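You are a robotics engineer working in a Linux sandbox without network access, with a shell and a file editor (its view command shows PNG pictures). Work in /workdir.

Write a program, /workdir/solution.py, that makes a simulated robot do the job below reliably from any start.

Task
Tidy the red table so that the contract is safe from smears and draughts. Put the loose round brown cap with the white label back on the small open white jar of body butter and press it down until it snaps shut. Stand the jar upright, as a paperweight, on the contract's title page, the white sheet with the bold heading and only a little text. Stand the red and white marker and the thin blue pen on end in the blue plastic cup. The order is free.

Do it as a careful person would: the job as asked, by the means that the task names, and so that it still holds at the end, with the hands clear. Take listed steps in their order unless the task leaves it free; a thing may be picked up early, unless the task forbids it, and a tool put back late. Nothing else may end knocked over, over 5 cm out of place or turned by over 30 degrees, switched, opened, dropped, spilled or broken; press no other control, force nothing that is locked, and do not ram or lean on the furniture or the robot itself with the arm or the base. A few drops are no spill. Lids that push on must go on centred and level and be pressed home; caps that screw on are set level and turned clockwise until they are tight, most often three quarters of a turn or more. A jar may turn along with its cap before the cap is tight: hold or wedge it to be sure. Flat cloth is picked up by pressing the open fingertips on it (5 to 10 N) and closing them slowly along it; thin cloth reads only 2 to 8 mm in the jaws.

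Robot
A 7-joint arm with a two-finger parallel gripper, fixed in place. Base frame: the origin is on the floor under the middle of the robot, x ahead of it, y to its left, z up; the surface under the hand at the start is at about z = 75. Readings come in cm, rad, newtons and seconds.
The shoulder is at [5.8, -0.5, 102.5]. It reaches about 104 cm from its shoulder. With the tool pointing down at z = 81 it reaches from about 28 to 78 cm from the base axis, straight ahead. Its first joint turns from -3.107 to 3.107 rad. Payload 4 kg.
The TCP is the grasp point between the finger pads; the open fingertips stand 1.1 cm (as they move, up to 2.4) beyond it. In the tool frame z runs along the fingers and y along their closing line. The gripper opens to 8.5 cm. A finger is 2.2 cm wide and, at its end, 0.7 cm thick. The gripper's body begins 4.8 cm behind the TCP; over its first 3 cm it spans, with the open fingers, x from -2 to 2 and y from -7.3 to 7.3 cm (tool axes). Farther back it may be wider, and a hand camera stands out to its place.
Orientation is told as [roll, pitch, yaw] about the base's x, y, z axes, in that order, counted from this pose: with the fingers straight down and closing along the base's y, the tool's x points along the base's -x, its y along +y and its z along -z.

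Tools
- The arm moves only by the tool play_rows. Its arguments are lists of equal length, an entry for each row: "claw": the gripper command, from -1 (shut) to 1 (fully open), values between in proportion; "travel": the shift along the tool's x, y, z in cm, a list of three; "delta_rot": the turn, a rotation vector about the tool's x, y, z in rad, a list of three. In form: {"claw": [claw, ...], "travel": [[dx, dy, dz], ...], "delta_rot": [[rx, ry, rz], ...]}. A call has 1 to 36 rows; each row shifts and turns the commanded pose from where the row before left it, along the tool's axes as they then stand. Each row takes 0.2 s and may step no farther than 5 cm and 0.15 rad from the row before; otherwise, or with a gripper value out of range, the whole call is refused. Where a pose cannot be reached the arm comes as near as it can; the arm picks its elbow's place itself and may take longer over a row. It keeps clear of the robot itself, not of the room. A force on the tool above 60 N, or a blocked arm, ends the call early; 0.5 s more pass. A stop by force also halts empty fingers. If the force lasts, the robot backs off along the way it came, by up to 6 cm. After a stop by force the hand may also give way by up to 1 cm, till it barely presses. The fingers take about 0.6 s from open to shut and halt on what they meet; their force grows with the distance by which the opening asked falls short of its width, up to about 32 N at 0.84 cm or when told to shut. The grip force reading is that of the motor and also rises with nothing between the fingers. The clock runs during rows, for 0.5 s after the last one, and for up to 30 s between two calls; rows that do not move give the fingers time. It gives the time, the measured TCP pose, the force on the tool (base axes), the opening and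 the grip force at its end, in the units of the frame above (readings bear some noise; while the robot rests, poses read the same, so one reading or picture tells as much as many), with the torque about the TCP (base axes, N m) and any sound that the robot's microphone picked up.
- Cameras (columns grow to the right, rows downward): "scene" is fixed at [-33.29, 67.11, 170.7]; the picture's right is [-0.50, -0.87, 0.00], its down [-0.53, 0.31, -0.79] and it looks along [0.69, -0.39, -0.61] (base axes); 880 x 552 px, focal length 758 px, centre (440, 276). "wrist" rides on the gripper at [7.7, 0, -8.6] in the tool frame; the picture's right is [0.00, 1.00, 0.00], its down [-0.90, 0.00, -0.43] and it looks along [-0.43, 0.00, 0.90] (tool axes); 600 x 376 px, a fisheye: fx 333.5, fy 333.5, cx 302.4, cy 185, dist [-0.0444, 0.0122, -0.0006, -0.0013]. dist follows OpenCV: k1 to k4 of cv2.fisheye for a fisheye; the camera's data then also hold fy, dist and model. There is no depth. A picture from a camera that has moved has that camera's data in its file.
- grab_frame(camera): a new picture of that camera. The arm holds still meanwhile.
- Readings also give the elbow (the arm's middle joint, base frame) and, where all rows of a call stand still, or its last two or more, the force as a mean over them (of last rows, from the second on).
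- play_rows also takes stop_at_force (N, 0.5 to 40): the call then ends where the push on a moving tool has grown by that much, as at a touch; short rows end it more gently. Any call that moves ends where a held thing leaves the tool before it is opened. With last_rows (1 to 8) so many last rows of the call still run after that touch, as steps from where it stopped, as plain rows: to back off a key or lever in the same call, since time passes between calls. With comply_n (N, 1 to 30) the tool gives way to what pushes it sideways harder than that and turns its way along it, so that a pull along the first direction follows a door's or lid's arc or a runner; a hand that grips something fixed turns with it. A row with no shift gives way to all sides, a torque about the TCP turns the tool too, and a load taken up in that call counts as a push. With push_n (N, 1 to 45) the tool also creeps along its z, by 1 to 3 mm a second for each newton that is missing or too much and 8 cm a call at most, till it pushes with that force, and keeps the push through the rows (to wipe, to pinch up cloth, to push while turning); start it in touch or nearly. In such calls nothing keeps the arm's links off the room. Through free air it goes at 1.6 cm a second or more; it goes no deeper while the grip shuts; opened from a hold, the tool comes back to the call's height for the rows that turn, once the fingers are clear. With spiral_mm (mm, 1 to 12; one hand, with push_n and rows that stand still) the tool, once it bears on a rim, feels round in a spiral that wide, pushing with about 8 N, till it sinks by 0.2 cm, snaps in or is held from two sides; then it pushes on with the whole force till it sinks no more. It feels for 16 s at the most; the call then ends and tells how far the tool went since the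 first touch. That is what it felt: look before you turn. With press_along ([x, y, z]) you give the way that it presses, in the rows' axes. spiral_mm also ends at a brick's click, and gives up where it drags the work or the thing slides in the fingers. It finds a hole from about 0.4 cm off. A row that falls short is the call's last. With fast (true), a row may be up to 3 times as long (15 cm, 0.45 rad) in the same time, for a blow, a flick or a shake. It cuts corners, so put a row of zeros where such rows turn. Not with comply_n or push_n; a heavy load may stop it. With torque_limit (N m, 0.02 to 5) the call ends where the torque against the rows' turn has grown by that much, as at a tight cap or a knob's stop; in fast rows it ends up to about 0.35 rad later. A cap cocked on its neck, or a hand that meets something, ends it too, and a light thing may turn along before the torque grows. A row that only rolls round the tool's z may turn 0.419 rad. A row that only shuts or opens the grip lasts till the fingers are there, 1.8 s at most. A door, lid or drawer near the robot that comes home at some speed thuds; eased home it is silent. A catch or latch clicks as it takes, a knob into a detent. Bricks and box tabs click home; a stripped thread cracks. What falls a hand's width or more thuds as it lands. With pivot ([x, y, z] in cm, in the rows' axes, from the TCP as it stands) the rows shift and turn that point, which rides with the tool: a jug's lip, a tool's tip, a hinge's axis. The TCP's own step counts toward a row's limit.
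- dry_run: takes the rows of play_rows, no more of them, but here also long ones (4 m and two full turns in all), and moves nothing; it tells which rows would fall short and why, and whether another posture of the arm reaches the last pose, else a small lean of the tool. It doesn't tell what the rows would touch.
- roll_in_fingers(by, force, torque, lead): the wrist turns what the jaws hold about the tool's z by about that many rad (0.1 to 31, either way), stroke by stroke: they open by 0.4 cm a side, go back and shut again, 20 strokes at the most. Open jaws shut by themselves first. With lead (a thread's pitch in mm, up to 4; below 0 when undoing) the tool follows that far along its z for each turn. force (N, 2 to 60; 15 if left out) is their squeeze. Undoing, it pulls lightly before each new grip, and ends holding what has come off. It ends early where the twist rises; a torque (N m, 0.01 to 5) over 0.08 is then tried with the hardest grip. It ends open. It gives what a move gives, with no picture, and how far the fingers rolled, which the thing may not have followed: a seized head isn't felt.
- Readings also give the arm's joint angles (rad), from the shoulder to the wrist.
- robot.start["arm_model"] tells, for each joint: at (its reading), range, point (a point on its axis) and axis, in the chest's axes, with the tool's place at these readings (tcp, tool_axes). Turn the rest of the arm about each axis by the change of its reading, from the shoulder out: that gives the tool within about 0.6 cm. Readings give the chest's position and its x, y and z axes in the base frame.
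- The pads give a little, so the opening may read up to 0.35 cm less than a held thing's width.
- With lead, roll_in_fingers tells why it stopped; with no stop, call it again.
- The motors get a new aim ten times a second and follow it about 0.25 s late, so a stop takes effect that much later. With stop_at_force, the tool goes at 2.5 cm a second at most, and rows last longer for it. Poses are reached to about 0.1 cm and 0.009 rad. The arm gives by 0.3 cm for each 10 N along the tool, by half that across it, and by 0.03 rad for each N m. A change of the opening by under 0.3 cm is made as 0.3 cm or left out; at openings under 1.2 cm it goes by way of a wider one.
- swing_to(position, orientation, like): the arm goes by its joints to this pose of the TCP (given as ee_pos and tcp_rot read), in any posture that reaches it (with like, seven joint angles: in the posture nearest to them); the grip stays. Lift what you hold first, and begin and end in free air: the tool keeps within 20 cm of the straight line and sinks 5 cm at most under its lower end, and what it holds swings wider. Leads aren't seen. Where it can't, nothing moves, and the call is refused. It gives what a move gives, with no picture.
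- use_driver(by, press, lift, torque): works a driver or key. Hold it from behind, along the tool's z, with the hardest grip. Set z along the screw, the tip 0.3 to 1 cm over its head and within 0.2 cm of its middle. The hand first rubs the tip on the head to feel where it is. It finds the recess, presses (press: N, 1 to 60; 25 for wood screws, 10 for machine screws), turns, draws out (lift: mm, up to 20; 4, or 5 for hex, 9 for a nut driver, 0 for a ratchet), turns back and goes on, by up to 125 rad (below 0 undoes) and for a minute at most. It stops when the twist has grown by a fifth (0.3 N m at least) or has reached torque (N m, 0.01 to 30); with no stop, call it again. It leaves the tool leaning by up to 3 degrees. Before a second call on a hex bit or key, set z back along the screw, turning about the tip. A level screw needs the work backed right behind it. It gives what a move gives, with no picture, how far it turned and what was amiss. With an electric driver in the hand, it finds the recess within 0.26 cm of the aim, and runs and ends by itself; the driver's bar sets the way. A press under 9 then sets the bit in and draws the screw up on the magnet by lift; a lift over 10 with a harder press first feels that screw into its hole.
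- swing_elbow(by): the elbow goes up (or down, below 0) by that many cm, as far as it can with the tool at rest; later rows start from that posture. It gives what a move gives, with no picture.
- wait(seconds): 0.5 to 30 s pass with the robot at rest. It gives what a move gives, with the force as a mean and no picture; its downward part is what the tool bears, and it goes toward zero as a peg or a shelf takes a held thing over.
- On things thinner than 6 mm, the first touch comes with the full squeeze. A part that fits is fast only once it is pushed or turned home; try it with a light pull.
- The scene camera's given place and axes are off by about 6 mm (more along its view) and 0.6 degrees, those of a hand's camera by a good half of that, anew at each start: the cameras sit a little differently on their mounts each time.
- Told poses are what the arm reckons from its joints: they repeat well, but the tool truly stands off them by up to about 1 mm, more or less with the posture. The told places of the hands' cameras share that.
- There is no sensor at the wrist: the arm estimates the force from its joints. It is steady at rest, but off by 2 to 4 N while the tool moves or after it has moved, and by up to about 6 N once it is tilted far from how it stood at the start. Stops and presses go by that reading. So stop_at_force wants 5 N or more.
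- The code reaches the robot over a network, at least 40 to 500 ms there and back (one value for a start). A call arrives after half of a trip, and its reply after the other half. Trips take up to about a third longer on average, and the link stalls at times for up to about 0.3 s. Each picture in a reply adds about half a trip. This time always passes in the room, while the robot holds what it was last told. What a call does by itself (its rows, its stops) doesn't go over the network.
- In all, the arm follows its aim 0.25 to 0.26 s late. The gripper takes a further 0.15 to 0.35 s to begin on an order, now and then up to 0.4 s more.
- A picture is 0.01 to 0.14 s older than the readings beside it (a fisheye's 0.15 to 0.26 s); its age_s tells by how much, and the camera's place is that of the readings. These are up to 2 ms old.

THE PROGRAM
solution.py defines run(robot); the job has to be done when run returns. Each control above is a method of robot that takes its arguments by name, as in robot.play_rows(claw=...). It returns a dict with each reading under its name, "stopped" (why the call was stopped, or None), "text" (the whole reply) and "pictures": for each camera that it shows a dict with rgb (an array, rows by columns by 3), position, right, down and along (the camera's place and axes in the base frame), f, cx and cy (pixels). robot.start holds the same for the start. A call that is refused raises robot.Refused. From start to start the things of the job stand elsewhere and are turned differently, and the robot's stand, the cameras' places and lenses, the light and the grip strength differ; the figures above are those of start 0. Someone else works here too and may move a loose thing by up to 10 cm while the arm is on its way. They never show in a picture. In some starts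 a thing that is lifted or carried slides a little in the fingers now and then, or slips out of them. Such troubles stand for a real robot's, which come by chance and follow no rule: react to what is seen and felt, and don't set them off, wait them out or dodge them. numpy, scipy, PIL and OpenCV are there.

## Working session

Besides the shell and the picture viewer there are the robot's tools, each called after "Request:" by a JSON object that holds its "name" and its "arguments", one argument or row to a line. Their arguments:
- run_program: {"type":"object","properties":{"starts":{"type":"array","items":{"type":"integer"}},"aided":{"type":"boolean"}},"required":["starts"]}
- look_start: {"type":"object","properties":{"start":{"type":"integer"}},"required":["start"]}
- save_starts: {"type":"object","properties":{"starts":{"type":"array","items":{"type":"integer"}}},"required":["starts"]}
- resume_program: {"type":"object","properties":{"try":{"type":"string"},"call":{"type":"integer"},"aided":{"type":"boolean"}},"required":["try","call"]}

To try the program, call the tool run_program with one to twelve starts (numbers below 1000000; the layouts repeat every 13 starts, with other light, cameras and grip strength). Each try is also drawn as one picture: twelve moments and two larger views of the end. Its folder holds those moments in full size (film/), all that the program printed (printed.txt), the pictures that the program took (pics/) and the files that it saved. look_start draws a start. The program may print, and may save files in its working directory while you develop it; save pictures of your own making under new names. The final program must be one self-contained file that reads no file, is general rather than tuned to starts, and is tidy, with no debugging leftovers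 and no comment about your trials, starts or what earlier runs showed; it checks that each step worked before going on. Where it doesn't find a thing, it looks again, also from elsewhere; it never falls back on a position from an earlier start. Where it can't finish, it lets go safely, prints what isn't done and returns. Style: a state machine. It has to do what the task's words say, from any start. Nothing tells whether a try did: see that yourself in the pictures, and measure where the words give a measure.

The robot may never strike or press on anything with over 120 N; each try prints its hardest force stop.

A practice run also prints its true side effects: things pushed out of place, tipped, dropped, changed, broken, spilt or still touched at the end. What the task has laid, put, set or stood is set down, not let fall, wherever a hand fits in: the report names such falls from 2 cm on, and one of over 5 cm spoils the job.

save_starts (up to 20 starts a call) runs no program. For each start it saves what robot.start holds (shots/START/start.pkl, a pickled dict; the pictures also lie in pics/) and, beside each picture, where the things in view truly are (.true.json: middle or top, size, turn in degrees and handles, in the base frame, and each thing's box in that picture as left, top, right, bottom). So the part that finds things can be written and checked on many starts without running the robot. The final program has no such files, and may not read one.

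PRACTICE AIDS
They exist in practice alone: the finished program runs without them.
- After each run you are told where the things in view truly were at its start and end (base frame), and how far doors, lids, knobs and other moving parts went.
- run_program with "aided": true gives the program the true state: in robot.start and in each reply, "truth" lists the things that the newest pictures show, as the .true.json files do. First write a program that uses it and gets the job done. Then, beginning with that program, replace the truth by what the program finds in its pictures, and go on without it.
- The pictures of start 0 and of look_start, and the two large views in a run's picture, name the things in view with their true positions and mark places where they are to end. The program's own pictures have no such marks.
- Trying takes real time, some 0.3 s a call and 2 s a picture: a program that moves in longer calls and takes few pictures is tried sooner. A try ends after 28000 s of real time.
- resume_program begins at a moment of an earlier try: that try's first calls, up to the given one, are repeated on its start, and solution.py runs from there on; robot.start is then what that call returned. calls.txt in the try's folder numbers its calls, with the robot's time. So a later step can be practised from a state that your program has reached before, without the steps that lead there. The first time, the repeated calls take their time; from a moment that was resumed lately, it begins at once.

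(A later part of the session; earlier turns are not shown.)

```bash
def run(robot):
    Job(robot).run()
E
cat > dev/spy.py <<'E'


# ======================================================================= development only
import pickle, traceback, time as _time
_NAMES = {'cap': 'jar cap', 'shut jar': 'jar cap', 'open jar': 'body butter jar', 'cup': 'plastic cup', 'marker': 'marker pen', 'pen': 'pen', 'page': 'title contract sheet'}
class Spy:
    def __init__(s, robot):
        s.robot = robot; s.start = robot.start; s.Refused = robot.Refused; s.log = []; s.truth = {}; s.last = robot.start; s.job = None; s.tag = ''; s.n = 0
        s.take(robot.start)
    def take(s, r):
        for t in r.get('truth', []) or []: s.truth[t['name']] = t
        if 'ee_pos' in r: s.last = r
    def __getattr__(s, n):
        def call(**k):
            s.n += 1
            try: r = getattr(s.robot, n)(**k)
            except s.Refused as e: print('   refused', s.n, n, str(e)[:80]); raise
            s.take(r)
            if r.get('stopped') or r.get('heard') or 'out of reach' in r['text']:
                print('   call', s.n, r.get('clock'), n, r.get('ee_pos'), 'w', r.get('gripper_width'), 'F', r.get('wrist_force'), str(r.get('stopped'))[:90], r.get('heard'), 'SHORT' * ('out of reach' in r['text']))
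            if n == 'grab_frame':
                j = s.job; g = j.grip
                pic = dict(r['pictures'][k['camera']]); pic['rgb'] = cv2.imencode('.png', pic['rgb'])[1]
                s.log.append(dict(tag=s.tag, n=s.n, goal=j.goal, pic=pic, ee=s.last['ee_pos'], rot=s.last['tcp_rot'], w=s.last['gripper_width'], truth=dict(s.truth), fresh=[t['name'] for t in r.get('truth', []) or []], grip=tuple(g) if g and j.hand.load_width else None))
            return r
        return call
def run(robot):
    np.set_printoptions(precision=2, suppress=True, linewidth=200)
    spy = Spy(robot); job = spy.job = Job(spy)
    def wrap_state(name):
        f = getattr(job, name)
        def g():
            spy.tag = name; t = _time.process_time()
            r = f()
            if name == 'choose':
                print('stock', spy.n, spy.last['clock'], ' | '.join(f"{k} {v.score:.2f} " + (f"lean {np.degrees(np.arccos(v.way[2])):.0f}" if isinstance(v, Standing) else str(v.place[:2])) for k, v in job.things.items()), '->', r.name, job.goal)
            if name.startswith('take_'):
                G = job.grip; print('  ', name, spy.n, 'w', job.hand.opening, 'lean %.2f' % G.lean, 'anchor', G.anchor, 'az %.0f' % np.degrees(azimuth_of(G.axes[:, 0])), 'tilt %.2f' % G.axes[2, 1])
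            return r
        setattr(job, name, g)
    for st in State:
        if st is not State.END: wrap_state(st.name.lower())
    sd = job.hand.set_down
    def set_down(*a, **k):
        r = sd(*a, **k); print('   set_down %.2f' % r); return r
    job.hand.set_down = set_down
    try: job.run()
    except Exception: traceback.print_exc(file=__import__('sys').stdout)
    print('end', spy.n, spy.last['clock'], 'cpu %.0f' % _time.process_time())
    pickle.dump(dict(log=spy.log, optics=tuple(job.hand.optics)), open('log.pkl', 'wb'))
E
cat > dev/mk.sh <<'E'
#!/bin/bash
cd /workdir; bash dev/build.sh
if [ "$1" = final ]; then cp dev/sol.py solution.py; else cat dev/sol.py dev/spy.py > solution.py; fi
python3 -m pyflakes dev/sol.py 2>/dev/null; python3 -c "import ast;ast.parse(open('solution.py').read())"; wc -l dev/sol.py
E
cat > dev/t_plan.py <<'E'
from data import *
st=pickle.load(open('/workdir/shots/0/start.pkl','rb')); A=Arm(st)
for d in RUNS:
    L,T=load(d); V=tagged(L,'survey'); F={k:Find(*v) for k,v in pickle.load(open(d+'/scene.pkl','rb'))[0].items()}
    C=Clutter.seen_in(V,F); pickle.dump((C.heights,C.edge),open(d+'/clutter.pkl','wb')); out=f'{d[-3:]} edge {C.edge:.0f}'; t=time.time()
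    az=lambda R,p: np.degrees(wrap(azimuth_of(R[:,0])-A.azimuth(p)))
    def rep(P,p,R,o,*names): return f'az{az(R,p):.0f} gap{P.clutter.but(*names).gaps(p,R,hand_balls(o)).min():.1f} room{A.room(p,R):.2f}'
    try:
        P=Planner(A,C); seat=at_height(F['open jar'].place,5.41); g=P.round_grip('cap',F['cap'],seat,[0,.1,.2]); out+=f'\n  cap lean{g.lean} z{g.place[2]:.2f} '+rep(P,g.place,g.axes,8.5,'cap')
        P.clutter=C=C.but('cap'); p,R=P.round_pose(g,seat); w=P.carriage(g,(g.place,g.axes),(p-6.5*heading(azimuth_of(R[:,0])),R),g.place[2]+6); out+=' -> '+rep(P,p,R,8.5,'open jar')+f' top{max(x[0][2] for x in w)-g.place[2]:.0f}'
        P.clutter=C=C.but('open jar'); top=at_height(F['page'].place,5.3); g=P.round_grip('shut jar',F['open jar'],top,[.35,.5,.2,.65]); out+=f' | jar lean{g.lean} '+rep(P,g.place,g.axes,8.5)
        p,R=P.round_pose(g,top); w=P.carriage(g,(g.place,g.axes),(p,R),g.place[2]+3.2); out+=' -> '+rep(P,p,R,8.5)+f' top{max(x[0][2] for x in w)-g.place[2]:.0f}'
        for n in PENS:
            g=P.pen_grip(n,F[n],F['cup']); u=g.axes@g.anchor
            out+=f'\n  {n} lean{g.lean} g{-g.anchor[0]/np.cos(g.lean):.1f} tilt{g.axes[2,1]:.2f} capdown{int(u@heading(F[n].angle)>0)} '+rep(P,g.place,g.axes,g.opening,n)
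            P.clutter=C=C.but(n); I=P.insertion(n,g,F['cup']); way=I.axes@unit(g.load[-1,:3]-g.load[0,:3])
            out+=' -> '+rep(P,I.seat,I.axes,g.width+1.4)+f' psi{np.degrees(wrap(azimuth_of(way)-I.facing)):.0f} pengap{C.but("cup").gaps(I.seat,I.axes,g.load).min():.1f} q{A.posture(I.seat,I.axes)}'
            C.posts[n]=posts_of(n,Standing(I.seat+I.axes@g.anchor,way,1))
    except Trouble as e: out+=' TROUBLE '+str(e)
    print(out, round(time.time()-t,1))
E
bash dev/mk.sh; cd dev; python3 -W ignore t_plan.py
```

```text
1303 dev/sol.py
104 edge 34
  cap lean0.0 z76.73 az1 gap6.5 room0.50 -> az-5 gap2.7 room0.50 top6 | jar lean0.35 az10 gap3.2 room0.45 -> az1 gap7.9 room0.50 top3
  marker lean0.45 g10.5 tilt0.00 capdown1 az104 gap0.6 room0.50 -> az-17 gap2.6 room0.50 psi46 pengap2.2 q[ 0.54  0.8   0.    1.9  -1.18 -0.78  0.63]
  pen lean0.3 g12.2 tilt0.00 capdown1 az-65 gap1.3 room0.50 -> az-54 gap2.0 room0.50 psi-46 pengap1.2 q[ 0.58  0.84  0.    1.96 -1.22 -1.02  0.22] 0.3
105 edge 40
  cap lean0.0 z76.73 az1 gap2.1 room0.50 -> az-2 gap2.3 room0.50 top6 | jar lean0.35 az-17 gap1.7 room0.50 -> az3 gap8.0 room0.46 top3
  marker lean0.3 g10.5 tilt0.00 capdown0 az79 gap2.4 room0.47 -> az-30 gap2.5 room0.50 psi46 pengap9.4 q[ 0.5   0.9   0.    1.88 -1.5  -1.11  0.52]
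  pen lean0.3 g12.2 tilt0.00 capdown1 az-148 gap8.8 room0.50 -> az58 gap1.5 room0.43 psi46 pengap0.9 q[-0.49  0.81 -0.    2.1   1.34 -1.09 -0.13] 0.3
106 edge 39
  cap lean0.0 z76.73 az7 gap4.3 room0.50 -> az-7 gap10.1 room0.50 top6 | jar lean0.35 az-7 gap9.3 room0.50 -> az6 gap7.9 room0.50 top3
  marker lean0.45 g10.5 tilt0.34 capdown1 az72 gap1.7 room0.50 -> az-4 gap2.3 room0.50 psi46 pengap2.3 q[ 0.41  0.93  0.    1.5  -1.05 -0.46  0.87]
  pen lean0.3 g12.2 tilt0.00 capdown1 az-99 gap9.9 room0.50 -> az-26 gap1.6 room0.50 psi-46 pengap1.0 q[ 0.27  0.93 -0.    1.66 -0.37 -0.63  0.08] 0.3
107 edge 34
  cap lean0.0 z76.73 az-7 gap6.6 room0.50 -> az-4 gap6.3 room0.42 top6 | jar lean0.35 az86 gap6.4 room0.42 -> az4 gap8.7 room0.50 top3
  marker lean0.3 g10.5 tilt0.00 capdown0 az6 gap1.6 room0.50 -> az28 gap2.5 room0.50 psi-46 pengap3.9 q[-0.45  0.89 -0.    1.92  1.44 -1.09 -0.48]
  pen lean0.3 g12.2 tilt0.00 capdown1 az-145 gap12.9 room0.50 -> az-61 gap1.5 room0.48 psi-46 pengap0.9 q[ 0.54  0.81  0.    2.05 -1.41 -1.1   0.17] 0.5
108 edge 34
  cap lean0.0 z76.73 az-6 gap2.4 room0.50 -> az-6 gap1.7 room0.50 top6 | jar lean0.35 az-36 gap1.9 room0.50 -> az-2 gap6.9 room0.42 top4
  marker lean0.45 g10.5 tilt0.00 capdown0 az-82 gap1.2 room0.50 -> az-30 gap2.6 room0.50 psi46 pengap10.9 q[ 0.67  0.76 -0.    2.03 -1.5  -0.94  0.55]
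  pen lean0.3 g12.2 tilt0.00 capdown1 az132 gap17.0 room0.19 -> az-83 gap1.7 room0.42 psi-46 pengap1.5 q[ 1.14  0.99  0.64  1.82  0.87  0.87 -2.55] 0.3
109 edge 30
  cap lean0.0 z76.73 az2 gap7.0 room0.39 -> az1 gap5.7 room0.50 top6 | jar lean0.35 az1 gap6.2 room0.50 -> az-2 gap8.0 room0.50 top8
  marker lean0.45 g9.3 tilt-0.18 capdown1 az-166 gap1.2 room0.46 -> az-26 gap1.6 room0.50 psi46 pengap3.6 q[ 0.79  0.82 -0.    1.91 -1.41 -0.88  0.62]
  pen lean0.3 g12.2 tilt0.00 capdown1 az136 gap7.9 room0.50 -> az-63 gap2.0 room0.50 psi-46 pengap1.2 q[ 0.82  0.84 -0.    1.95 -1.47 -1.1   0.26] 0.4
110 edge 30
  cap lean0.0 z76.73 az2 gap4.9 room0.39 -> az6 gap3.6 room0.50 top6 | jar lean0.35 az36 gap3.7 room0.48 -> az-2 gap7.9 room0.50 top3
  marker lean0.45 g10.5 tilt0.00 capdown0 az-147 gap8.5 room0.46 -> az-15 gap2.6 room0.50 psi-46 pengap2.7 q[ 0.36  0.8  -0.    1.88 -0.05 -0.56 -0.11]
  pen lean0.3 g12.2 tilt0.00 capdown1 az175 gap8.4 room0.46 -> az6 gap1.6 room0.50 psi46 pengap1.0 q[ 0.54  0.85 -0.    1.91 -0.42 -0.8   0.29] 0.5
111 edge 30
  cap lean0.0 z76.73 az-6 gap3.8 room0.41 -> az7 gap10.0 room0.50 top6 | jar lean0.35 az52 gap6.8 room0.48 -> az0 gap8.1 room0.50 top3
  marker lean0.45 g10.5 tilt0.00 capdown1 az-118 gap1.3 room0.50 -> az-9 gap2.6 room0.50 psi-46 pengap3.2 q[ 0.18  0.84 -0.    1.76  0.26 -0.48 -0.29]
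  pen lean0.3 g12.2 tilt0.00 capdown1 az-109 gap26.2 room0.41 -> az13 gap1.6 room0.50 psi46 pengap1.0 q[ 0.35  0.87 -0.    1.84 -0.19 -0.73  0.21] 0.3
112 edge 34
  cap lean0.0 z76.73 az1 gap8.1 room0.50 -> az-4 gap4.2 room0.50 top6 | jar lean0.35 az-4 gap3.7 room0.50 -> az1 gap7.7 room0.50 top3
  marker lean0.3 g9.3 tilt0.00 capdown0 az-23 gap1.4 room0.50 -> az-9 gap1.3 room0.50 psi-46 pengap1.3 q[ 0.33  0.92  0.    1.9   0.29 -0.85 -0.22]
  pen lean0.3 g12.2 tilt0.00 capdown1 az-176 gap16.3 room0.46 -> az32 gap2.0 room0.50 psi46 pengap1.2 q[ 0.33  0.85 -0.    1.9   0.53 -0.81 -0.09] 0.3
113 edge 34
  cap lean0.0 z76.73 az1 gap3.7 room0.50 -> az-2 gap6.2 room0.50 top6 | jar lean0.35 az43 gap8.5 room0.46 -> az1 gap7.6 room0.50 top3
  marker lean0.3 g10.5 tilt0.34 capdown1 az60 gap1.1 room0.50 -> az-16 gap2.8 room0.50 psi46 pengap2.1 q[ 0.64  0.89  0.    1.89 -1.12 -0.98  0.48]
  pen lean0.3 g12.2 tilt-0.12 capdown0 az-61 gap4.0 room0.50 -> az-57 gap2.0 room0.50 psi-46 pengap1.2 q[ 0.63  0.85 -0.    1.89 -1.31 -1.02  0.3 ] 0.4
114 edge 30
  cap lean0.0 z76.73 az-7 gap9.1 room0.40 -> az7 gap4.4 room0.43 top6 | jar lean0.35 az-83 gap2.1 room0.42 -> az-5 gap6.9 room0.50 top9
  marker lean0.3 g9.3 tilt0.34 capdown0 az149 gap1.4 room0.50 -> az25 gap1.6 room0.48 psi-46 pengap2.4 q[-0.18  0.89 -0.    2.05  1.36 -1.11 -0.34]
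  pen lean0.3 g12.2 tilt0.00 capdown1 az99 gap3.4 room0.50 -> az-64 gap1.5 room0.45 psi-46 pengap0.9 q[ 0.9   0.81 -0.    2.08 -1.5  -1.13  0.15] 0.3
115 edge 39
  cap lean0.0 z76.73 az1 gap14.1 room0.50 -> az2 gap3.4 room0.50 top6 | jar lean0.35 az2 gap2.8 room0.50 -> az3 gap8.0 room0.50 top4
  marker lean0.45 g9.3 tilt-0.34 capdown1 az-158 gap1.1 room0.46 -> az4 gap1.8 room0.50 psi-46 pengap1.0 q[ 0.13  1.03 -0.    1.29  1.23 -0.41 -1.08]
  pen lean0.3 g12.2 tilt0.00 capdown1 az129 gap12.0 room0.50 -> az26 gap1.6 room0.50 psi46 pengap1.0 q[ 0.25  1.   -0.    1.46  0.44 -0.51 -0.17] 0.5
116 edge 30
  cap lean0.0 z76.73 az2 gap5.0 room0.39 TROUBLE the way for the load is out of reach 0.1
```

```bash
cd /workdir; ls; ls runs | tail -5; wc -l src/*.py; cat src/a_head.py
```

```text
dev
pics
runs
shots
solution.py
src
start0
011_start112
011_start113
011_start114
011_start115
011_start116
  197 src/a_head.py
  170 src/b_view.py
  202 src/c_find.py
  101 src/d_clutter.py
  185 src/d_plan.py
  128 src/e_hand.py
  320 src/f_job.py
 1303 total
"""Tidy the red table: cap the jar, stand it on the title page, stand both pens in the cup.

The program is a state machine.  It surveys the table with the wrist camera, picks the next
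thing that is not done, does it, and surveys again, so that every step is checked by sight.
Lengths are in cm, angles in rad and places in the base frame unless a name says otherwise.
"""
import copy
import itertools
from collections import Counter, namedtuple
from enum import Enum, auto

import cv2
import numpy as np
from scipy import ndimage
from scipy.optimize import least_squares
from scipy.sparse import coo_matrix
from scipy.sparse.csgraph import dijkstra
from scipy.spatial import cKDTree
from scipy.spatial.transform import Rotation

TABLE = 75.0
UP = np.array([0.0, 0.0, 1.0])
POINTING_DOWN = np.diag([-1.0, 1.0, -1.0])
CAMERA_IN_TOOL = np.array([7.7, 0.0, -8.6])
CAMERA_LEAN = 0.44                  # the tool's lean at which the wrist camera looks straight down
FULL_OPEN = 8.53
WORK_AREA = (20.0, 104.0, -66.0, 84.0)

CAP_RADIUS, CAP_HEIGHT, LABEL_RADIUS = 3.6, 0.92, 2.2
JAR_RADIUS, JAR_HEIGHT, SHUT_JAR_HEIGHT = 3.2, 4.9, 5.3
CUP_RADIUS, CUP_HEIGHT, CUP_FLOOR = 3.6, 7.5, 0.85
CUP_MOUTH, CUP_FLOOR_RADIUS = 3.3, 2.55
PAGE_WIDTH, PAGE_LENGTH = 21.0, 29.7
PenSize = namedtuple("PenSize", "length radius")
PENS = {"marker": PenSize(13.7, 0.9), "pen": PenSize(15.4, 0.42)}


class Trouble(Exception):
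    """A step did not go as it should."""


# ---------------------------------------------------------------------------------- geometry

def unit(v):
    v = np.asarray(v, float)
    return v / np.linalg.norm(v, axis=-1, keepdims=True)


def turn(rotvec):
    return Rotation.from_rotvec(rotvec).as_matrix()


def rotvec_of(matrix):
    return Rotation.from_matrix(matrix).as_rotvec()


def turn_between(a, b):
    return float(np.linalg.norm(rotvec_of(a.T @ b)))


def about(axis, angle):
    """Rotation matrices about the base's x (0), y (1) or z (2)."""
    angle = np.asarray(angle, float)
    i, j = (axis + 1) % 3, (axis + 2) % 3
    m = np.zeros(angle.shape + (3, 3))
    m[..., axis, axis] = 1.0
    m[..., i, i] = m[..., j, j] = np.cos(angle)
    m[..., j, i], m[..., i, j] = np.sin(angle), -np.sin(angle)
    return m


def apply(matrix, v):
    return np.einsum("...ij,...j->...i", matrix, v)


def heading(azimuth):
    return np.stack([np.cos(azimuth), np.sin(azimuth), np.zeros_like(azimuth, float)], -1)


def azimuth_of(v):
    return np.arctan2(v[..., 1], v[..., 0])


def wrap(angle):
    return (angle + np.pi) % (2 * np.pi) - np.pi


def tool_axes(azimuth, lean=0.0):
    """The tool with its camera toward `azimuth` and its fingers leaning that way by `lean`."""
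    return about(2, np.add(azimuth, np.pi)) @ about(1, lean) @ POINTING_DOWN


def at_height(place, height):
    return np.array([place[0], place[1], TABLE + height])


def gap_between(a, b):
    return float(np.hypot(a[0] - b[0], a[1] - b[1]))


def circle(centre, radius, count=48):
    return centre + radius * heading(np.arange(count) * 2 * np.pi / count)


def finger_reach(opening):
    """How far the fingertips stand beyond the TCP."""
    return np.interp(opening, [0, 2, 4, 6.4, 7.2, 8.5], [2.4, 2.4, 2.25, 1.83, 1.56, 1.08])


def finger_balls(opening):
    """The fingers and their links as balls: rows of x, y, z, radius in the tool frame."""
    half, tip = opening / 2, finger_reach(opening)
    pads = [(x, half + 0.55, tip - z, 0.65) for x in (-0.5, 0.5) for z in (0.65, 1.6, 2.6, 3.6)]
    joint = np.array([half + 2.5, tip - 4.9])
    knuckle = np.array([5.4 + 0.12 * opening, -6.6 - 0.025 * opening ** 2])
    links = [(x, *(joint + (knuckle - joint) * s), 1.0) for x in (-0.6, 0.6) for s in (0, 0.33, 0.67, 1)]
    inner = [(x, half + 1.0, tip - 4.6, 0.95) for x in (-1.0, 1.0)]
    side = np.array(pads + links + inner)
    return np.vstack([side, side * [1, -1, 1, 1]])


def hand_balls(opening):
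    """The whole hand with its cameras and the wrist as balls."""
    body = [(0, -2, -7, 2.4), (0, 2, -7, 2.4), (8.2, 0, -9.8, 1.9), (5, 0, -11.3, 1.2),
            (-4.3, 0, -9.5, 1.8), (-4.3, 0, -11, 1.8)]
    body += [(5.7, y, -15.2, 2.2) for y in (-3, 0, 3)]
    body += [(0, 0, z, 4.2) for z in (-12.5, -16, -20, -24, -28, -31)]
    return np.vstack([finger_balls(opening), body])


class Arm:
    """Closed-form kinematics of the shoulder-elbow-wrist arm, for judging and choosing postures."""

    SWIVELS = np.radians([0, 15, -15, 30, -30, 45, -45])

    def __init__(self, start):
        model = start["arm_model"]
        points = np.array(model["point"]) + start["chest position"]
        tcp = np.array(model["tcp"]) + start["chest position"]
        self.shoulder = np.array([points[0][0], points[0][1], points[1][2]])
        self.upper, self.fore, self.hand = np.linalg.norm(np.diff([*points[1::2], tcp], axis=0), axis=1)
        self.limits = np.array(model["range"])

    def azimuth(self, place):
        return azimuth_of(np.asarray(place) - self.shoulder)

    def pose(self, q):
        q = np.moveaxis(q, -1, 0)
        upper = about(2, q[0]) @ about(1, q[1])
        fore = upper @ about(2, -q[2]) @ about(1, q[3])
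        axes = fore @ about(2, -q[4]) @ about(1, q[5]) @ about(2, np.pi - q[6])
        return self.shoulder + self.upper * upper[..., 2] + self.fore * fore[..., 2] + self.hand * axes[..., 2], axes

    def joints(self, place, axes, swivel):
        """Joint angles with the elbow up and swung aside by `swivel`, and their room to the limits."""
        line = place - self.hand * axes[..., 2] - self.shoulder
        span = np.linalg.norm(line, axis=-1)
        along = line / span[..., None]
        side = unit(np.cross(UP, along))
        lift = np.cos(swivel) * np.cross(along, side) + np.sin(swivel) * side
        spread = np.clip((self.upper ** 2 + span ** 2 - self.fore ** 2) / (2 * self.upper * span), -1, 1)
        upper = spread[..., None] * along + np.sqrt(1 - spread ** 2)[..., None] * lift
        forward = np.sign((upper[..., :2] * along[..., :2]).sum(-1))
        q1 = azimuth_of(upper * forward[..., None])
        q2 = forward * np.arccos(upper[..., 2])
        frame = about(2, q1) @ about(1, q2)
        fore = apply(frame.swapaxes(-1, -2), unit(line - self.upper * upper))
        q3, q4 = -azimuth_of(fore), np.arccos(np.clip(fore[..., 2], -1, 1))
        frame = frame @ about(2, -q3) @ about(1, q4)
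        wrist = frame.swapaxes(-1, -2) @ axes @ np.diag([-1.0, -1.0, 1.0])
        bend = np.where(wrist[..., 0, 2] < 0, -1.0, 1.0)
        q5 = -np.arctan2(bend * wrist[..., 1, 2], bend * wrist[..., 0, 2])
        q6 = bend * np.arccos(np.clip(wrist[..., 2, 2], -1, 1))
        q7 = -np.arctan2(bend * wrist[..., 2, 1], -bend * wrist[..., 2, 0])
        q = np.stack([q1, q2, q3, q4, q5, q6, q7], -1)
        room = np.minimum(q - self.limits[:, 0], self.limits[:, 1] - q)
        room[..., 3] = np.minimum(room[..., 3], (self.upper + self.fore - 0.3 - span) / 8)
        return q, room.min(-1)

    def choices(self, place, axes):
        """Postures for several swivels, and their merit: the room to the limits, less a bit for swivel."""
        postures, rooms = zip(*(self.joints(place, axes, swivel) for swivel in self.SWIVELS))
        return postures, [np.minimum(room, 0.5) - 0.15 * abs(swivel) for room, swivel in zip(rooms, self.SWIVELS)]

    def posture(self, place, axes):
        postures, merits = self.choices(place, axes)
        return postures[int(np.argmax(merits))]

    def room(self, place, axes):
        """Room to the joint limits, 0.5 at most; below zero the pose is out of reach."""
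        return np.max(self.choices(place, axes)[1], axis=0)

    def drawn_in(self, place, axes):
        """The place, brought toward the shoulder as far as the arm's length asks for."""
        line = place - self.hand * axes[:, 2] - self.shoulder
        most = np.sqrt((self.upper + self.fore - 1.5) ** 2 - line[2] ** 2)
        return place - heading(azimuth_of(line)) * max(0.0, np.hypot(*line[:2]) - most)
```

```bash
cd /workdir; cat src/b_view.py src/c_find.py
```

```text
# ---------------------------------------------------------------------------------- pictures

Optics = namedtuple("Optics", "mount white", defaults=(np.zeros(6), np.ones(3)))


class Grid:
    """Square cells on a level plane; rows run along x and columns along y."""

    def __init__(self, area, step):
        self.step, self.corner = step, np.array([area[0], area[2]])
        self.x, self.y = np.meshgrid(np.arange(area[0], area[1], step), np.arange(area[2], area[3], step),
                                     indexing="ij")

    @classmethod
    def around(cls, place, reach, step):
        return cls((place[0] - reach, place[0] + reach, place[1] - reach, place[1] + reach), step)

    def points(self, height):
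        return np.dstack([self.x, self.y, np.full_like(self.x, TABLE + height)])

    def place(self, cell):
        return self.corner + np.asarray(cell) * self.step

    def cell(self, place):
        return (np.asarray(place)[..., :2] - self.corner) / self.step


class View:
    """A wrist camera picture with its fisheye model and its colour layers."""

    def __init__(self, picture, opening, optics):
        self.told_place = np.array(picture["position"], float)
        self.told_axes = np.column_stack([picture[k] for k in ("right", "down", "along")])
        self.focal = np.array([picture["f"], picture.get("fy", picture["f"])])
        self.centre = np.array([picture["cx"], picture["cy"]])
        self.lens = np.append(np.array(picture["dist"])[::-1], 1.0)
        self.rgb = cv2.GaussianBlur(picture["rgb"].astype(np.float32), (0, 0), 0.7)
        self.open_sight = self.beside_fingers(opening)
        self.remount(optics.mount)
        self.recolour(optics.white)

    def remount(self, mount):
        """Correct the told pose by the mount's error: a shift and a turn in the camera's axes."""
        self.place = self.told_place + self.told_axes @ mount[:3]
        self.axes = self.told_axes @ turn(mount[3:6])

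    def recolour(self, white):
        red, green, blue = cv2.split((self.rgb / white).astype(np.float32))
        level = np.maximum(red, np.maximum(green, blue)) + 12
        self.layers = {"red": (red - np.maximum(green, blue)) / level, "yellow": (green - blue) / level,
                       "blue": (blue - red) / level, "cyan": (green - red) / level,
                       "pale": np.log(np.minimum(red, np.minimum(green, blue)) + 25)}

    def beside_fingers(self, opening):
        mask = np.ones(self.rgb.shape[:2], np.float32)
        camera = np.array([[0, 1, 0], [-np.cos(CAMERA_LEAN), 0, -np.sin(CAMERA_LEAN)],
                           [-np.sin(CAMERA_LEAN), 0, np.cos(CAMERA_LEAN)]])
        for *ball, radius in finger_balls(opening):
            local = camera @ (ball - CAMERA_IN_TOOL)
            size = self.focal[0] * (radius + 0.55) / np.linalg.norm(local)
            cv2.circle(mask, tuple(int(c) for c in self.image_of(local)), int(size), 0, -1)
        return mask

    def hide(self, outline):
        """Take what lies within these points out of sight."""
        cv2.fillConvexPoly(self.open_sight, cv2.convexHull(self.pixels(outline).astype(np.int32)), 0)

    def image_of(self, local):
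        off = np.hypot(local[..., 0], local[..., 1]) + 1e-9
        angle = np.minimum(np.arctan2(off, local[..., 2]), 1.4)
        return self.centre + self.focal * local[..., :2] * (angle * np.polyval(self.lens, angle ** 2) / off)[..., None]

    def pixels(self, points):
        return self.image_of((points - self.place) @ self.axes)

    def rays(self, pixels):
        flat = (pixels - self.centre) / self.focal
        bent = np.linalg.norm(flat, axis=-1) + 1e-9
        angle = bent
        for _ in range(5):
            angle = bent / np.polyval(self.lens, angle ** 2)
        return np.concatenate([flat * (np.sin(angle) / bent)[..., None], np.cos(angle)[..., None]], -1) @ self.axes.T

    def onto(self, pixels, height):
        """Where the pixels' rays meet the level plane `height` above the table."""
        rays = self.rays(pixels)
        return self.place + rays * ((TABLE + height - self.place[2]) / np.minimum(rays[..., 2], -0.02))[..., None]

    @staticmethod
    def read(layer, pixels):
        flat = pixels.astype(np.float32).reshape(-1, pixels.shape[-2], 2)
        values = cv2.remap(layer.astype(np.float32), flat, None, cv2.INTER_LINEAR)
        return values.reshape(pixels.shape[:-1] + layer.shape[2:])

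    def sees(self, pixels):
        return self.read(self.open_sight, pixels) > 0.99

    def bare_table(self):
        """Wide areas that are about as red and as dark as the reddest table nearby, small specks included."""
        red, yellow, pale = (self.layers[name] for name in ("red", "yellow", "pale"))
        reddish = (red > 0.13) & (red < 0.52) & (np.abs(yellow) < 0.15) & (self.open_sight > 0)
        reddish &= np.abs(yellow - np.median(yellow[reddish] if reddish.any() else 0.0)) < 0.06
        weight = reddish * np.exp(12 * np.clip(red, 0, 0.42)) + 1e-6
        total, usual_red, usual_pale = (cv2.GaussianBlur(weight * layer, (0, 0), 28) for layer in (1, red, pale))
        areas = ndimage.label(reddish & (red > usual_red / total - 0.09) & (pale < usual_pale / total + 0.3))[0]
        bare = (areas > 0) & (np.bincount(areas.ravel())[areas] > 2000)
        return cv2.morphologyEx(bare.astype(np.uint8), cv2.MORPH_CLOSE, np.ones((5, 5), np.uint8))


def peaks(score, least, spacing):
    """Cells where the score is locally highest, best first."""
    cells = np.argwhere((score > least) & (score == ndimage.maximum_filter(score, spacing)))
    return cells[np.argsort(-score[tuple(cells.T)])]


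def table_specks(view):
    """Pixels of the small light specks in the table's paint."""
    grid = Grid((25, 90, -45, 45), 0.12)
    pixels = view.pixels(grid.points(0))
    green = np.log(view.read(view.rgb[..., 1], pixels) + 10)
    spot = cv2.GaussianBlur(green, (0, 0), 2.0) - cv2.GaussianBlur(green, (0, 0), 5.0)
    bare = view.read(view.bare_table() * view.open_sight, pixels)
    usable = (cv2.blur(bare, (27, 27)) > 0.93) & (ndimage.minimum_filter(view.sees(pixels), 27))
    cells = [c for c in peaks(spot, 0.025, 13) if usable[tuple(c)] and 0 < min(*c, *(spot.shape - c - 1))]
    exact = []
    for i, j in cells:
        lines = spot[i - 1:i + 2, j], spot[i, j - 1:j + 2]
        shift = [0.5 * (a - c) / min(a - 2 * b + c, -1e-9) for a, b, c in lines]
        exact.append(at_height(grid.place(np.add((i, j), shift)), 0))
    return view.pixels(np.reshape(exact, (-1, 3)))


def white_of(views):
    """The colour that white things have in these pictures."""
    colours = np.concatenate([view.rgb[::3, ::3].reshape(-1, 3) for view in views])
    colours = colours[colours.max(1) < 245]
    white = np.median(colours[colours.min(1) > np.percentile(colours.min(1), 93)], axis=0)
    return white / white.mean()


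def calibrate(views):
    """The camera's colour cast and its mount's error, the latter from making the specks agree."""
    white = white_of(views)
    for view in views:
        view.recolour(white)
    specks = [table_specks(view) for view in views]
    spread = np.array([0.3, 0.3, 0.3, 0.006, 0.006, 0.006])
    mount = np.zeros(6)

    def places(trial):
        for view in views:
            view.remount(trial)
        return [view.onto(pixels, 0)[:, :2] for view, pixels in zip(views, specks)]

    def misfit(trial, pairs):
        now = places(trial)
        return np.concatenate([(now[a][i] - now[b][j]).ravel() / 0.06 for a, i, b, j in pairs] + [trial / spread])

    for tolerance in (1.6, 0.6, 0.25):
        now, pairs = places(mount), []
        for a, b in itertools.combinations(range(len(views)), 2):
            if len(now[a]) and len(now[b]):
                distance, nearest = cKDTree(now[b]).query(now[a])
                pairs.append((a, np.flatnonzero(distance < tolerance), b, nearest[distance < tolerance]))
        mount = least_squares(misfit, mount, args=(pairs,), x_scale=spread, loss="soft_l1").x
    for view in views:
        view.remount(mount)
    return Optics(mount, white)


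# ---------------------------------------------------------------------------------- finding things

# A sign says that a colour layer is higher in one zone of a thing than in each of some others (or
# than nothing).  It counts 0 where the difference is `none` and 1 where it is `full`.
Sign = namedtuple("Sign", "layer zone others none full")
Pattern = namedtuple("Pattern", "height angle_step sure signs")
Find = namedtuple("Find", "place angle score")


def rings(*radii, count=16):
    return np.vstack([circle(0.0, radius, count) for radius in radii])


def quarters(radius):
    return list(circle(0.0, radius, 24).reshape(4, 6, 3))


def strip(start, end, *sides, count=7):
    return np.array([(along, side, 0.0) for along in np.linspace(start, end, count) for side in sides])


def page_sides(margin):
    along, across = PAGE_LENGTH / 2 + margin, PAGE_WIDTH / 2 + margin
    return [strip(-12, 12, -across), strip(-12, 12, across), strip(along, along, -7, -2, 2, 7, count=1),
            strip(-along, -along, -7, -2, 2, 7, count=1)]


def flanks(start, end, side):
    return [strip(start, end, -side, count=4), strip(start, end, side, count=4)]


MARKER_BODY, MARKER_CAP = strip(-5.5, 1.5, -0.5, 0.5), strip(2.5, 6.4, -0.5, 0.5, count=4)
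HEADING = strip(8.2, 11.4, -3.6, -1.8, 0, 1.8, 3.6, count=5)
CAP_SIGNS = [Sign("pale", rings(1.3, 1.95), quarters(2.55), 0.1, 0.6),
             Sign("yellow", rings(1.3, 1.95), quarters(2.9), -0.01, -0.11),
             Sign("yellow", rings(2.6, 3.2), [rings(4.0)], 0.0, 0.11)]
PATTERNS = {
    "cap": Pattern(CAP_HEIGHT, None, 0.45, CAP_SIGNS),
    "shut jar": Pattern(SHUT_JAR_HEIGHT, None, 0.45, CAP_SIGNS),
    "open jar": Pattern(JAR_HEIGHT, None, 0.65, [
        Sign("red", rings(1.2, 2.2, 2.9), [rings(3.55, count=24)], -0.02, -0.18),
        Sign("pale", rings(2.95, count=24), [rings(3.5, count=24)], 0.1, 0.45),
        Sign("yellow", rings(1.0, 2.0), [rings(3.0, count=24)], -0.01, 0.04),
        Sign("yellow", rings(1.0, 2.0), [], 0.02, 0.07),
        Sign("red", rings(0.8, 1.8, 2.9), [], 0.1, 0.04)]),
    "cup": Pattern(CUP_HEIGHT, None, 0.6, [
        Sign("blue", rings(2.6, 3.25), [rings(3.9, count=24)], 0.15, 0.7),
        Sign("cyan", rings(2.6, 3.25), [], 0.15, 0.4)]),
    "marker": Pattern(0.9, 6, 0.8, [
        Sign("pale", MARKER_BODY, [MARKER_CAP], 0.4, 0.9),
        Sign("red", MARKER_CAP, flanks(2.5, 6.4, 1.5) + [strip(7.5, 7.9, -0.5, 0.5, count=2)], 0.04, 0.2),
        Sign("red", strip(-6.5, -6.3, -0.3, 0.3, count=2), [strip(-7.9, -7.5, -0.5, 0.5, count=2)], -0.03, 0.15),
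        Sign("red", MARKER_CAP, [], 0.41, 0.56),
        Sign("pale", MARKER_BODY, flanks(-5.5, 1.5, 1.5), -0.3, 0.6),
        Sign("red", MARKER_BODY, [], 0.2, 0.03),
        Sign("blue", MARKER_BODY, [], 0.08, 0.0),
        Sign("yellow", MARKER_CAP, [], 0.17, 0.05)]),
    "pen": Pattern(0.45, 4, 0.55, [
        Sign("blue", strip(-7.3, -3.0, 0.0), flanks(-7.3, -3.0, 0.9), 0.05, 0.5),
        Sign("blue", strip(-2.4, 2.6, 0.0), flanks(-2.4, 2.6, 0.9), 0.05, 0.5),
        Sign("blue", strip(3.5, 7.3, 0.0), flanks(3.5, 7.3, 1.0), 0.05, 0.7),
        Sign("blue", strip(-7.4, 7.4, 0.0, count=2), [strip(-8.1, 8.1, 0.0, count=2)], -0.5, 0.5),
        Sign("blue", strip(3.6, 6.6, 0.0), [strip(-6.6, -3.6, 0.0)], -0.35, 0.3)]),
    "page": Pattern(0.1, 6, 0.75, [
        Sign("red", np.vstack(page_sides(-1.0)), page_sides(2.4), -0.03, -0.25),
        Sign("pale", np.vstack(page_sides(-1.0)), page_sides(2.4), 0.15, 0.6),
        Sign("red", strip(-12, 13, -8, -4, 4, 8), [], 0.05, 0.0),
        Sign("blue", strip(-12, 13, -8, -4, 4, 8), [], 0.08, 0.02),
        Sign("pale", HEADING, [strip(8.2, 11.4, -6.0, 6.0, count=3), strip(12.6, 13.6, -3, 0, 3, count=2)],
             -0.005, -0.07),
        Sign("pale", HEADING, [strip(8.2, 11.4, -6.0, 6.0, count=3)], -0.25, -0.15)]),
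}


class Mosaic:
    """The layers of several views laid on one level plane; each cell is the median of the views."""

    def __init__(self, views, grid, height):
        self.views, self.grid = views, grid
        self.pixels = [view.pixels(grid.points(height)) for view in views]
        self.seen = np.array([view.sees(pixels) for view, pixels in zip(views, self.pixels)])
        self.covered = self.seen.any(0).astype(np.float32)
        self.known = {}

    def layer(self, name):
        if name not in self.known:
            values = np.array([view.read(view.layers[name], px) for view, px in zip(self.views, self.pixels)])
            values = np.sort(np.where(self.seen, values, np.nan), axis=0)
            count = self.seen.sum(0)[None]
            middle = [np.take_along_axis(values, k, 0)[0] for k in ((count - 1) // 2, count // 2)]
            self.known[name] = np.nan_to_num(sum(middle) / 2)
        return self.known[name]

    def mean(self, name, zone, angle, rim):
        """The layer's mean over the zone, turned by the angle, round every cell `rim` cells inside."""
        cells = np.rint(zone @ about(2, angle)[:2].T / self.grid.step).astype(int)
        total, count = (sum(layer[rim + i:i - rim, rim + j:j - rim] for i, j in cells)
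                        for layer in (self.layer(name), self.covered))
        return total / np.where(count > 0.4 * len(cells), count, np.nan)


def best_match(views, pattern, area, step, angles):
    extent = max(np.linalg.norm(zone, axis=1).max() for sign in pattern.signs for zone in [sign.zone, *sign.others])
    rim = int(extent / step) + 2
    mosaic = Mosaic(views, Grid(np.add(area, np.array([-1, 1, -1, 1]) * rim * step), step), pattern.height)
    finds = []
    for angle in angles:
        score = 1.0
        for sign in pattern.signs:
            here = mosaic.mean(sign.layer, sign.zone, angle, rim)
            others = [mosaic.mean(sign.layer, zone, angle, rim) for zone in sign.others] or [0.0]
            worth = np.min([(here - other - sign.none) / (sign.full - sign.none) for other in others], axis=0)
            score = score * np.tanh(np.fmax(worth, 0.0))
        cell = np.unravel_index(np.argmax(score), score.shape)
        place = at_height(mosaic.grid.place(np.add(cell, rim)), 0)
        finds.append(Find(place, angle, float(score[cell] ** (1 / len(pattern.signs)) / np.tanh(1.0))))
    return max(finds, key=lambda find: find.score)


def square(place, reach):
    return place[0] - reach, place[0] + reach, place[1] - reach, place[1] + reach


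def search(views, name, area=WORK_AREA, height=None):
    """The best place for a thing within the area, however poor its score."""
    pattern = PATTERNS[name] if height is None else PATTERNS[name]._replace(height=height)
    step = np.radians(pattern.angle_step or 360)
    rough = best_match(views, pattern, area, 0.5 if name == "page" else 0.3, np.arange(0, 2 * np.pi - 0.01, step))
    angles = rough.angle + step * np.linspace(-1, 1, 9) if pattern.angle_step else [0.0]
    return best_match(views, pattern, square(rough.place, 1.0), 0.15 if name == "page" else 0.07, angles)


def find(views, name, area=WORK_AREA, height=None):
    found = search(views, name, area, height)
    return found if found.score > PATTERNS[name].sure else None


Circle = namedtuple("Circle", "centre radius oval share")


def fit_circle(view, layer, centre, radius):
    """Fit the level circle at which the layer falls off outward; `share` of it lies on that edge."""
    spokes = circle(0.0, 1.0, 72)
    terms = np.column_stack([spokes[:, :2], np.ones(72), spokes[:, 0] ** 2 - spokes[:, 1] ** 2,
                             2 * spokes[:, 0] * spokes[:, 1]])
    for reach in (0.35, 0.2):
        offsets = np.linspace(-reach, reach, 51)
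        pixels = view.pixels(centre + (radius + offsets)[:, None] * spokes[:, None])
        fall = -ndimage.gaussian_filter1d(view.read(layer, pixels), 0.05 * 25 / reach, order=1, mode="nearest")
        edge, strength = offsets[fall.argmax(1)], fall.max(1) * view.sees(pixels).all(1)
        clear = strength > max(0.25 * np.percentile(strength, 85), 1e-6)
        if clear.sum() < 12:
            return Circle(centre, radius, 0.0, 0.0)
        fit = least_squares(lambda p: terms[clear, :3] @ p - edge[clear], np.zeros(3), loss="cauchy", f_scale=0.04).x
        centre, radius = centre + [*fit[:2], 0.0], radius + fit[2]
    misfit = (edge - terms[:, :3] @ fit)[clear]
    oval = np.linalg.norm(np.linalg.lstsq(terms[clear], misfit, rcond=None)[0][3:])
    return Circle(centre, radius, float(oval), float((np.abs(misfit) < 0.08).sum() / 72))


RIMS = {"cap": LABEL_RADIUS, "shut jar": LABEL_RADIUS, "open jar": JAR_RADIUS, "cup": CUP_RADIUS}


def rim_of(view, name, place, height=None):
    layer = view.layers["blue"] if name == "cup" else np.exp(view.layers["pale"])
    return fit_circle(view, layer, at_height(place, PATTERNS[name].height if height is None else height), RIMS[name])


Standing = namedtuple("Standing", "foot way score")


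def ramp(layer, none, full):
    return np.clip((layer - none) / (full - none), 0, 1)


def pen_colour(view, name):
    """How much each pixel looks like this pen."""
    layers = view.layers
    if name == "pen":
        return ramp(layers["blue"], -0.05, 0.25) * ramp(layers["cyan"], 0.38, 0.25)
    white = ramp(np.abs(layers["blue"]), 0.22, 0.1) * ramp(layers["pale"], 4.5, 4.9)
    return np.maximum(white, ramp(layers["red"], 0.4, 0.52))


def search_standing(views, name, cup):
    """The line from the cup's floor over its rim that shows this pen best."""
    size = PENS[name]
    feet = Grid(square(cup.place, 2.4), 0.4).points(CUP_FLOOR).reshape(-1, 3)
    feet = feet[np.linalg.norm((feet - cup.place)[:, :2], axis=1) < CUP_FLOOR_RADIUS - size.radius + 0.4]
    rests = at_height(cup.place, CUP_HEIGHT) + rings(*(CUP_MOUTH - size.radius - np.array([0.1, 0.5, 1.1])), count=60)
    feet, ways = np.repeat(feet, len(rests), axis=0), unit(rests - feet[:, None]).reshape(-1, 3)
    points = feet[:, None] + ways[:, None] * np.linspace(8.5, size.length - 0.6, 8)[:, None]
    scores = []
    for view in views:
        colour = pen_colour(view, name)
        aside = unit(np.cross(points - view.place, ways[:, None])) * (size.radius + 0.55)
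        middle, left, right = (view.read(colour, view.pixels(points + k * aside)) for k in (0, -1, 1))
        scores.append((view.sees(view.pixels(points)) * (middle - (left + right) / 2)).mean(1))
    score = np.sort(scores, axis=0)[-4:].mean(0)
    best = np.argmax(score)
    return Standing(feet[best], ways[best], float(score[best]))
```

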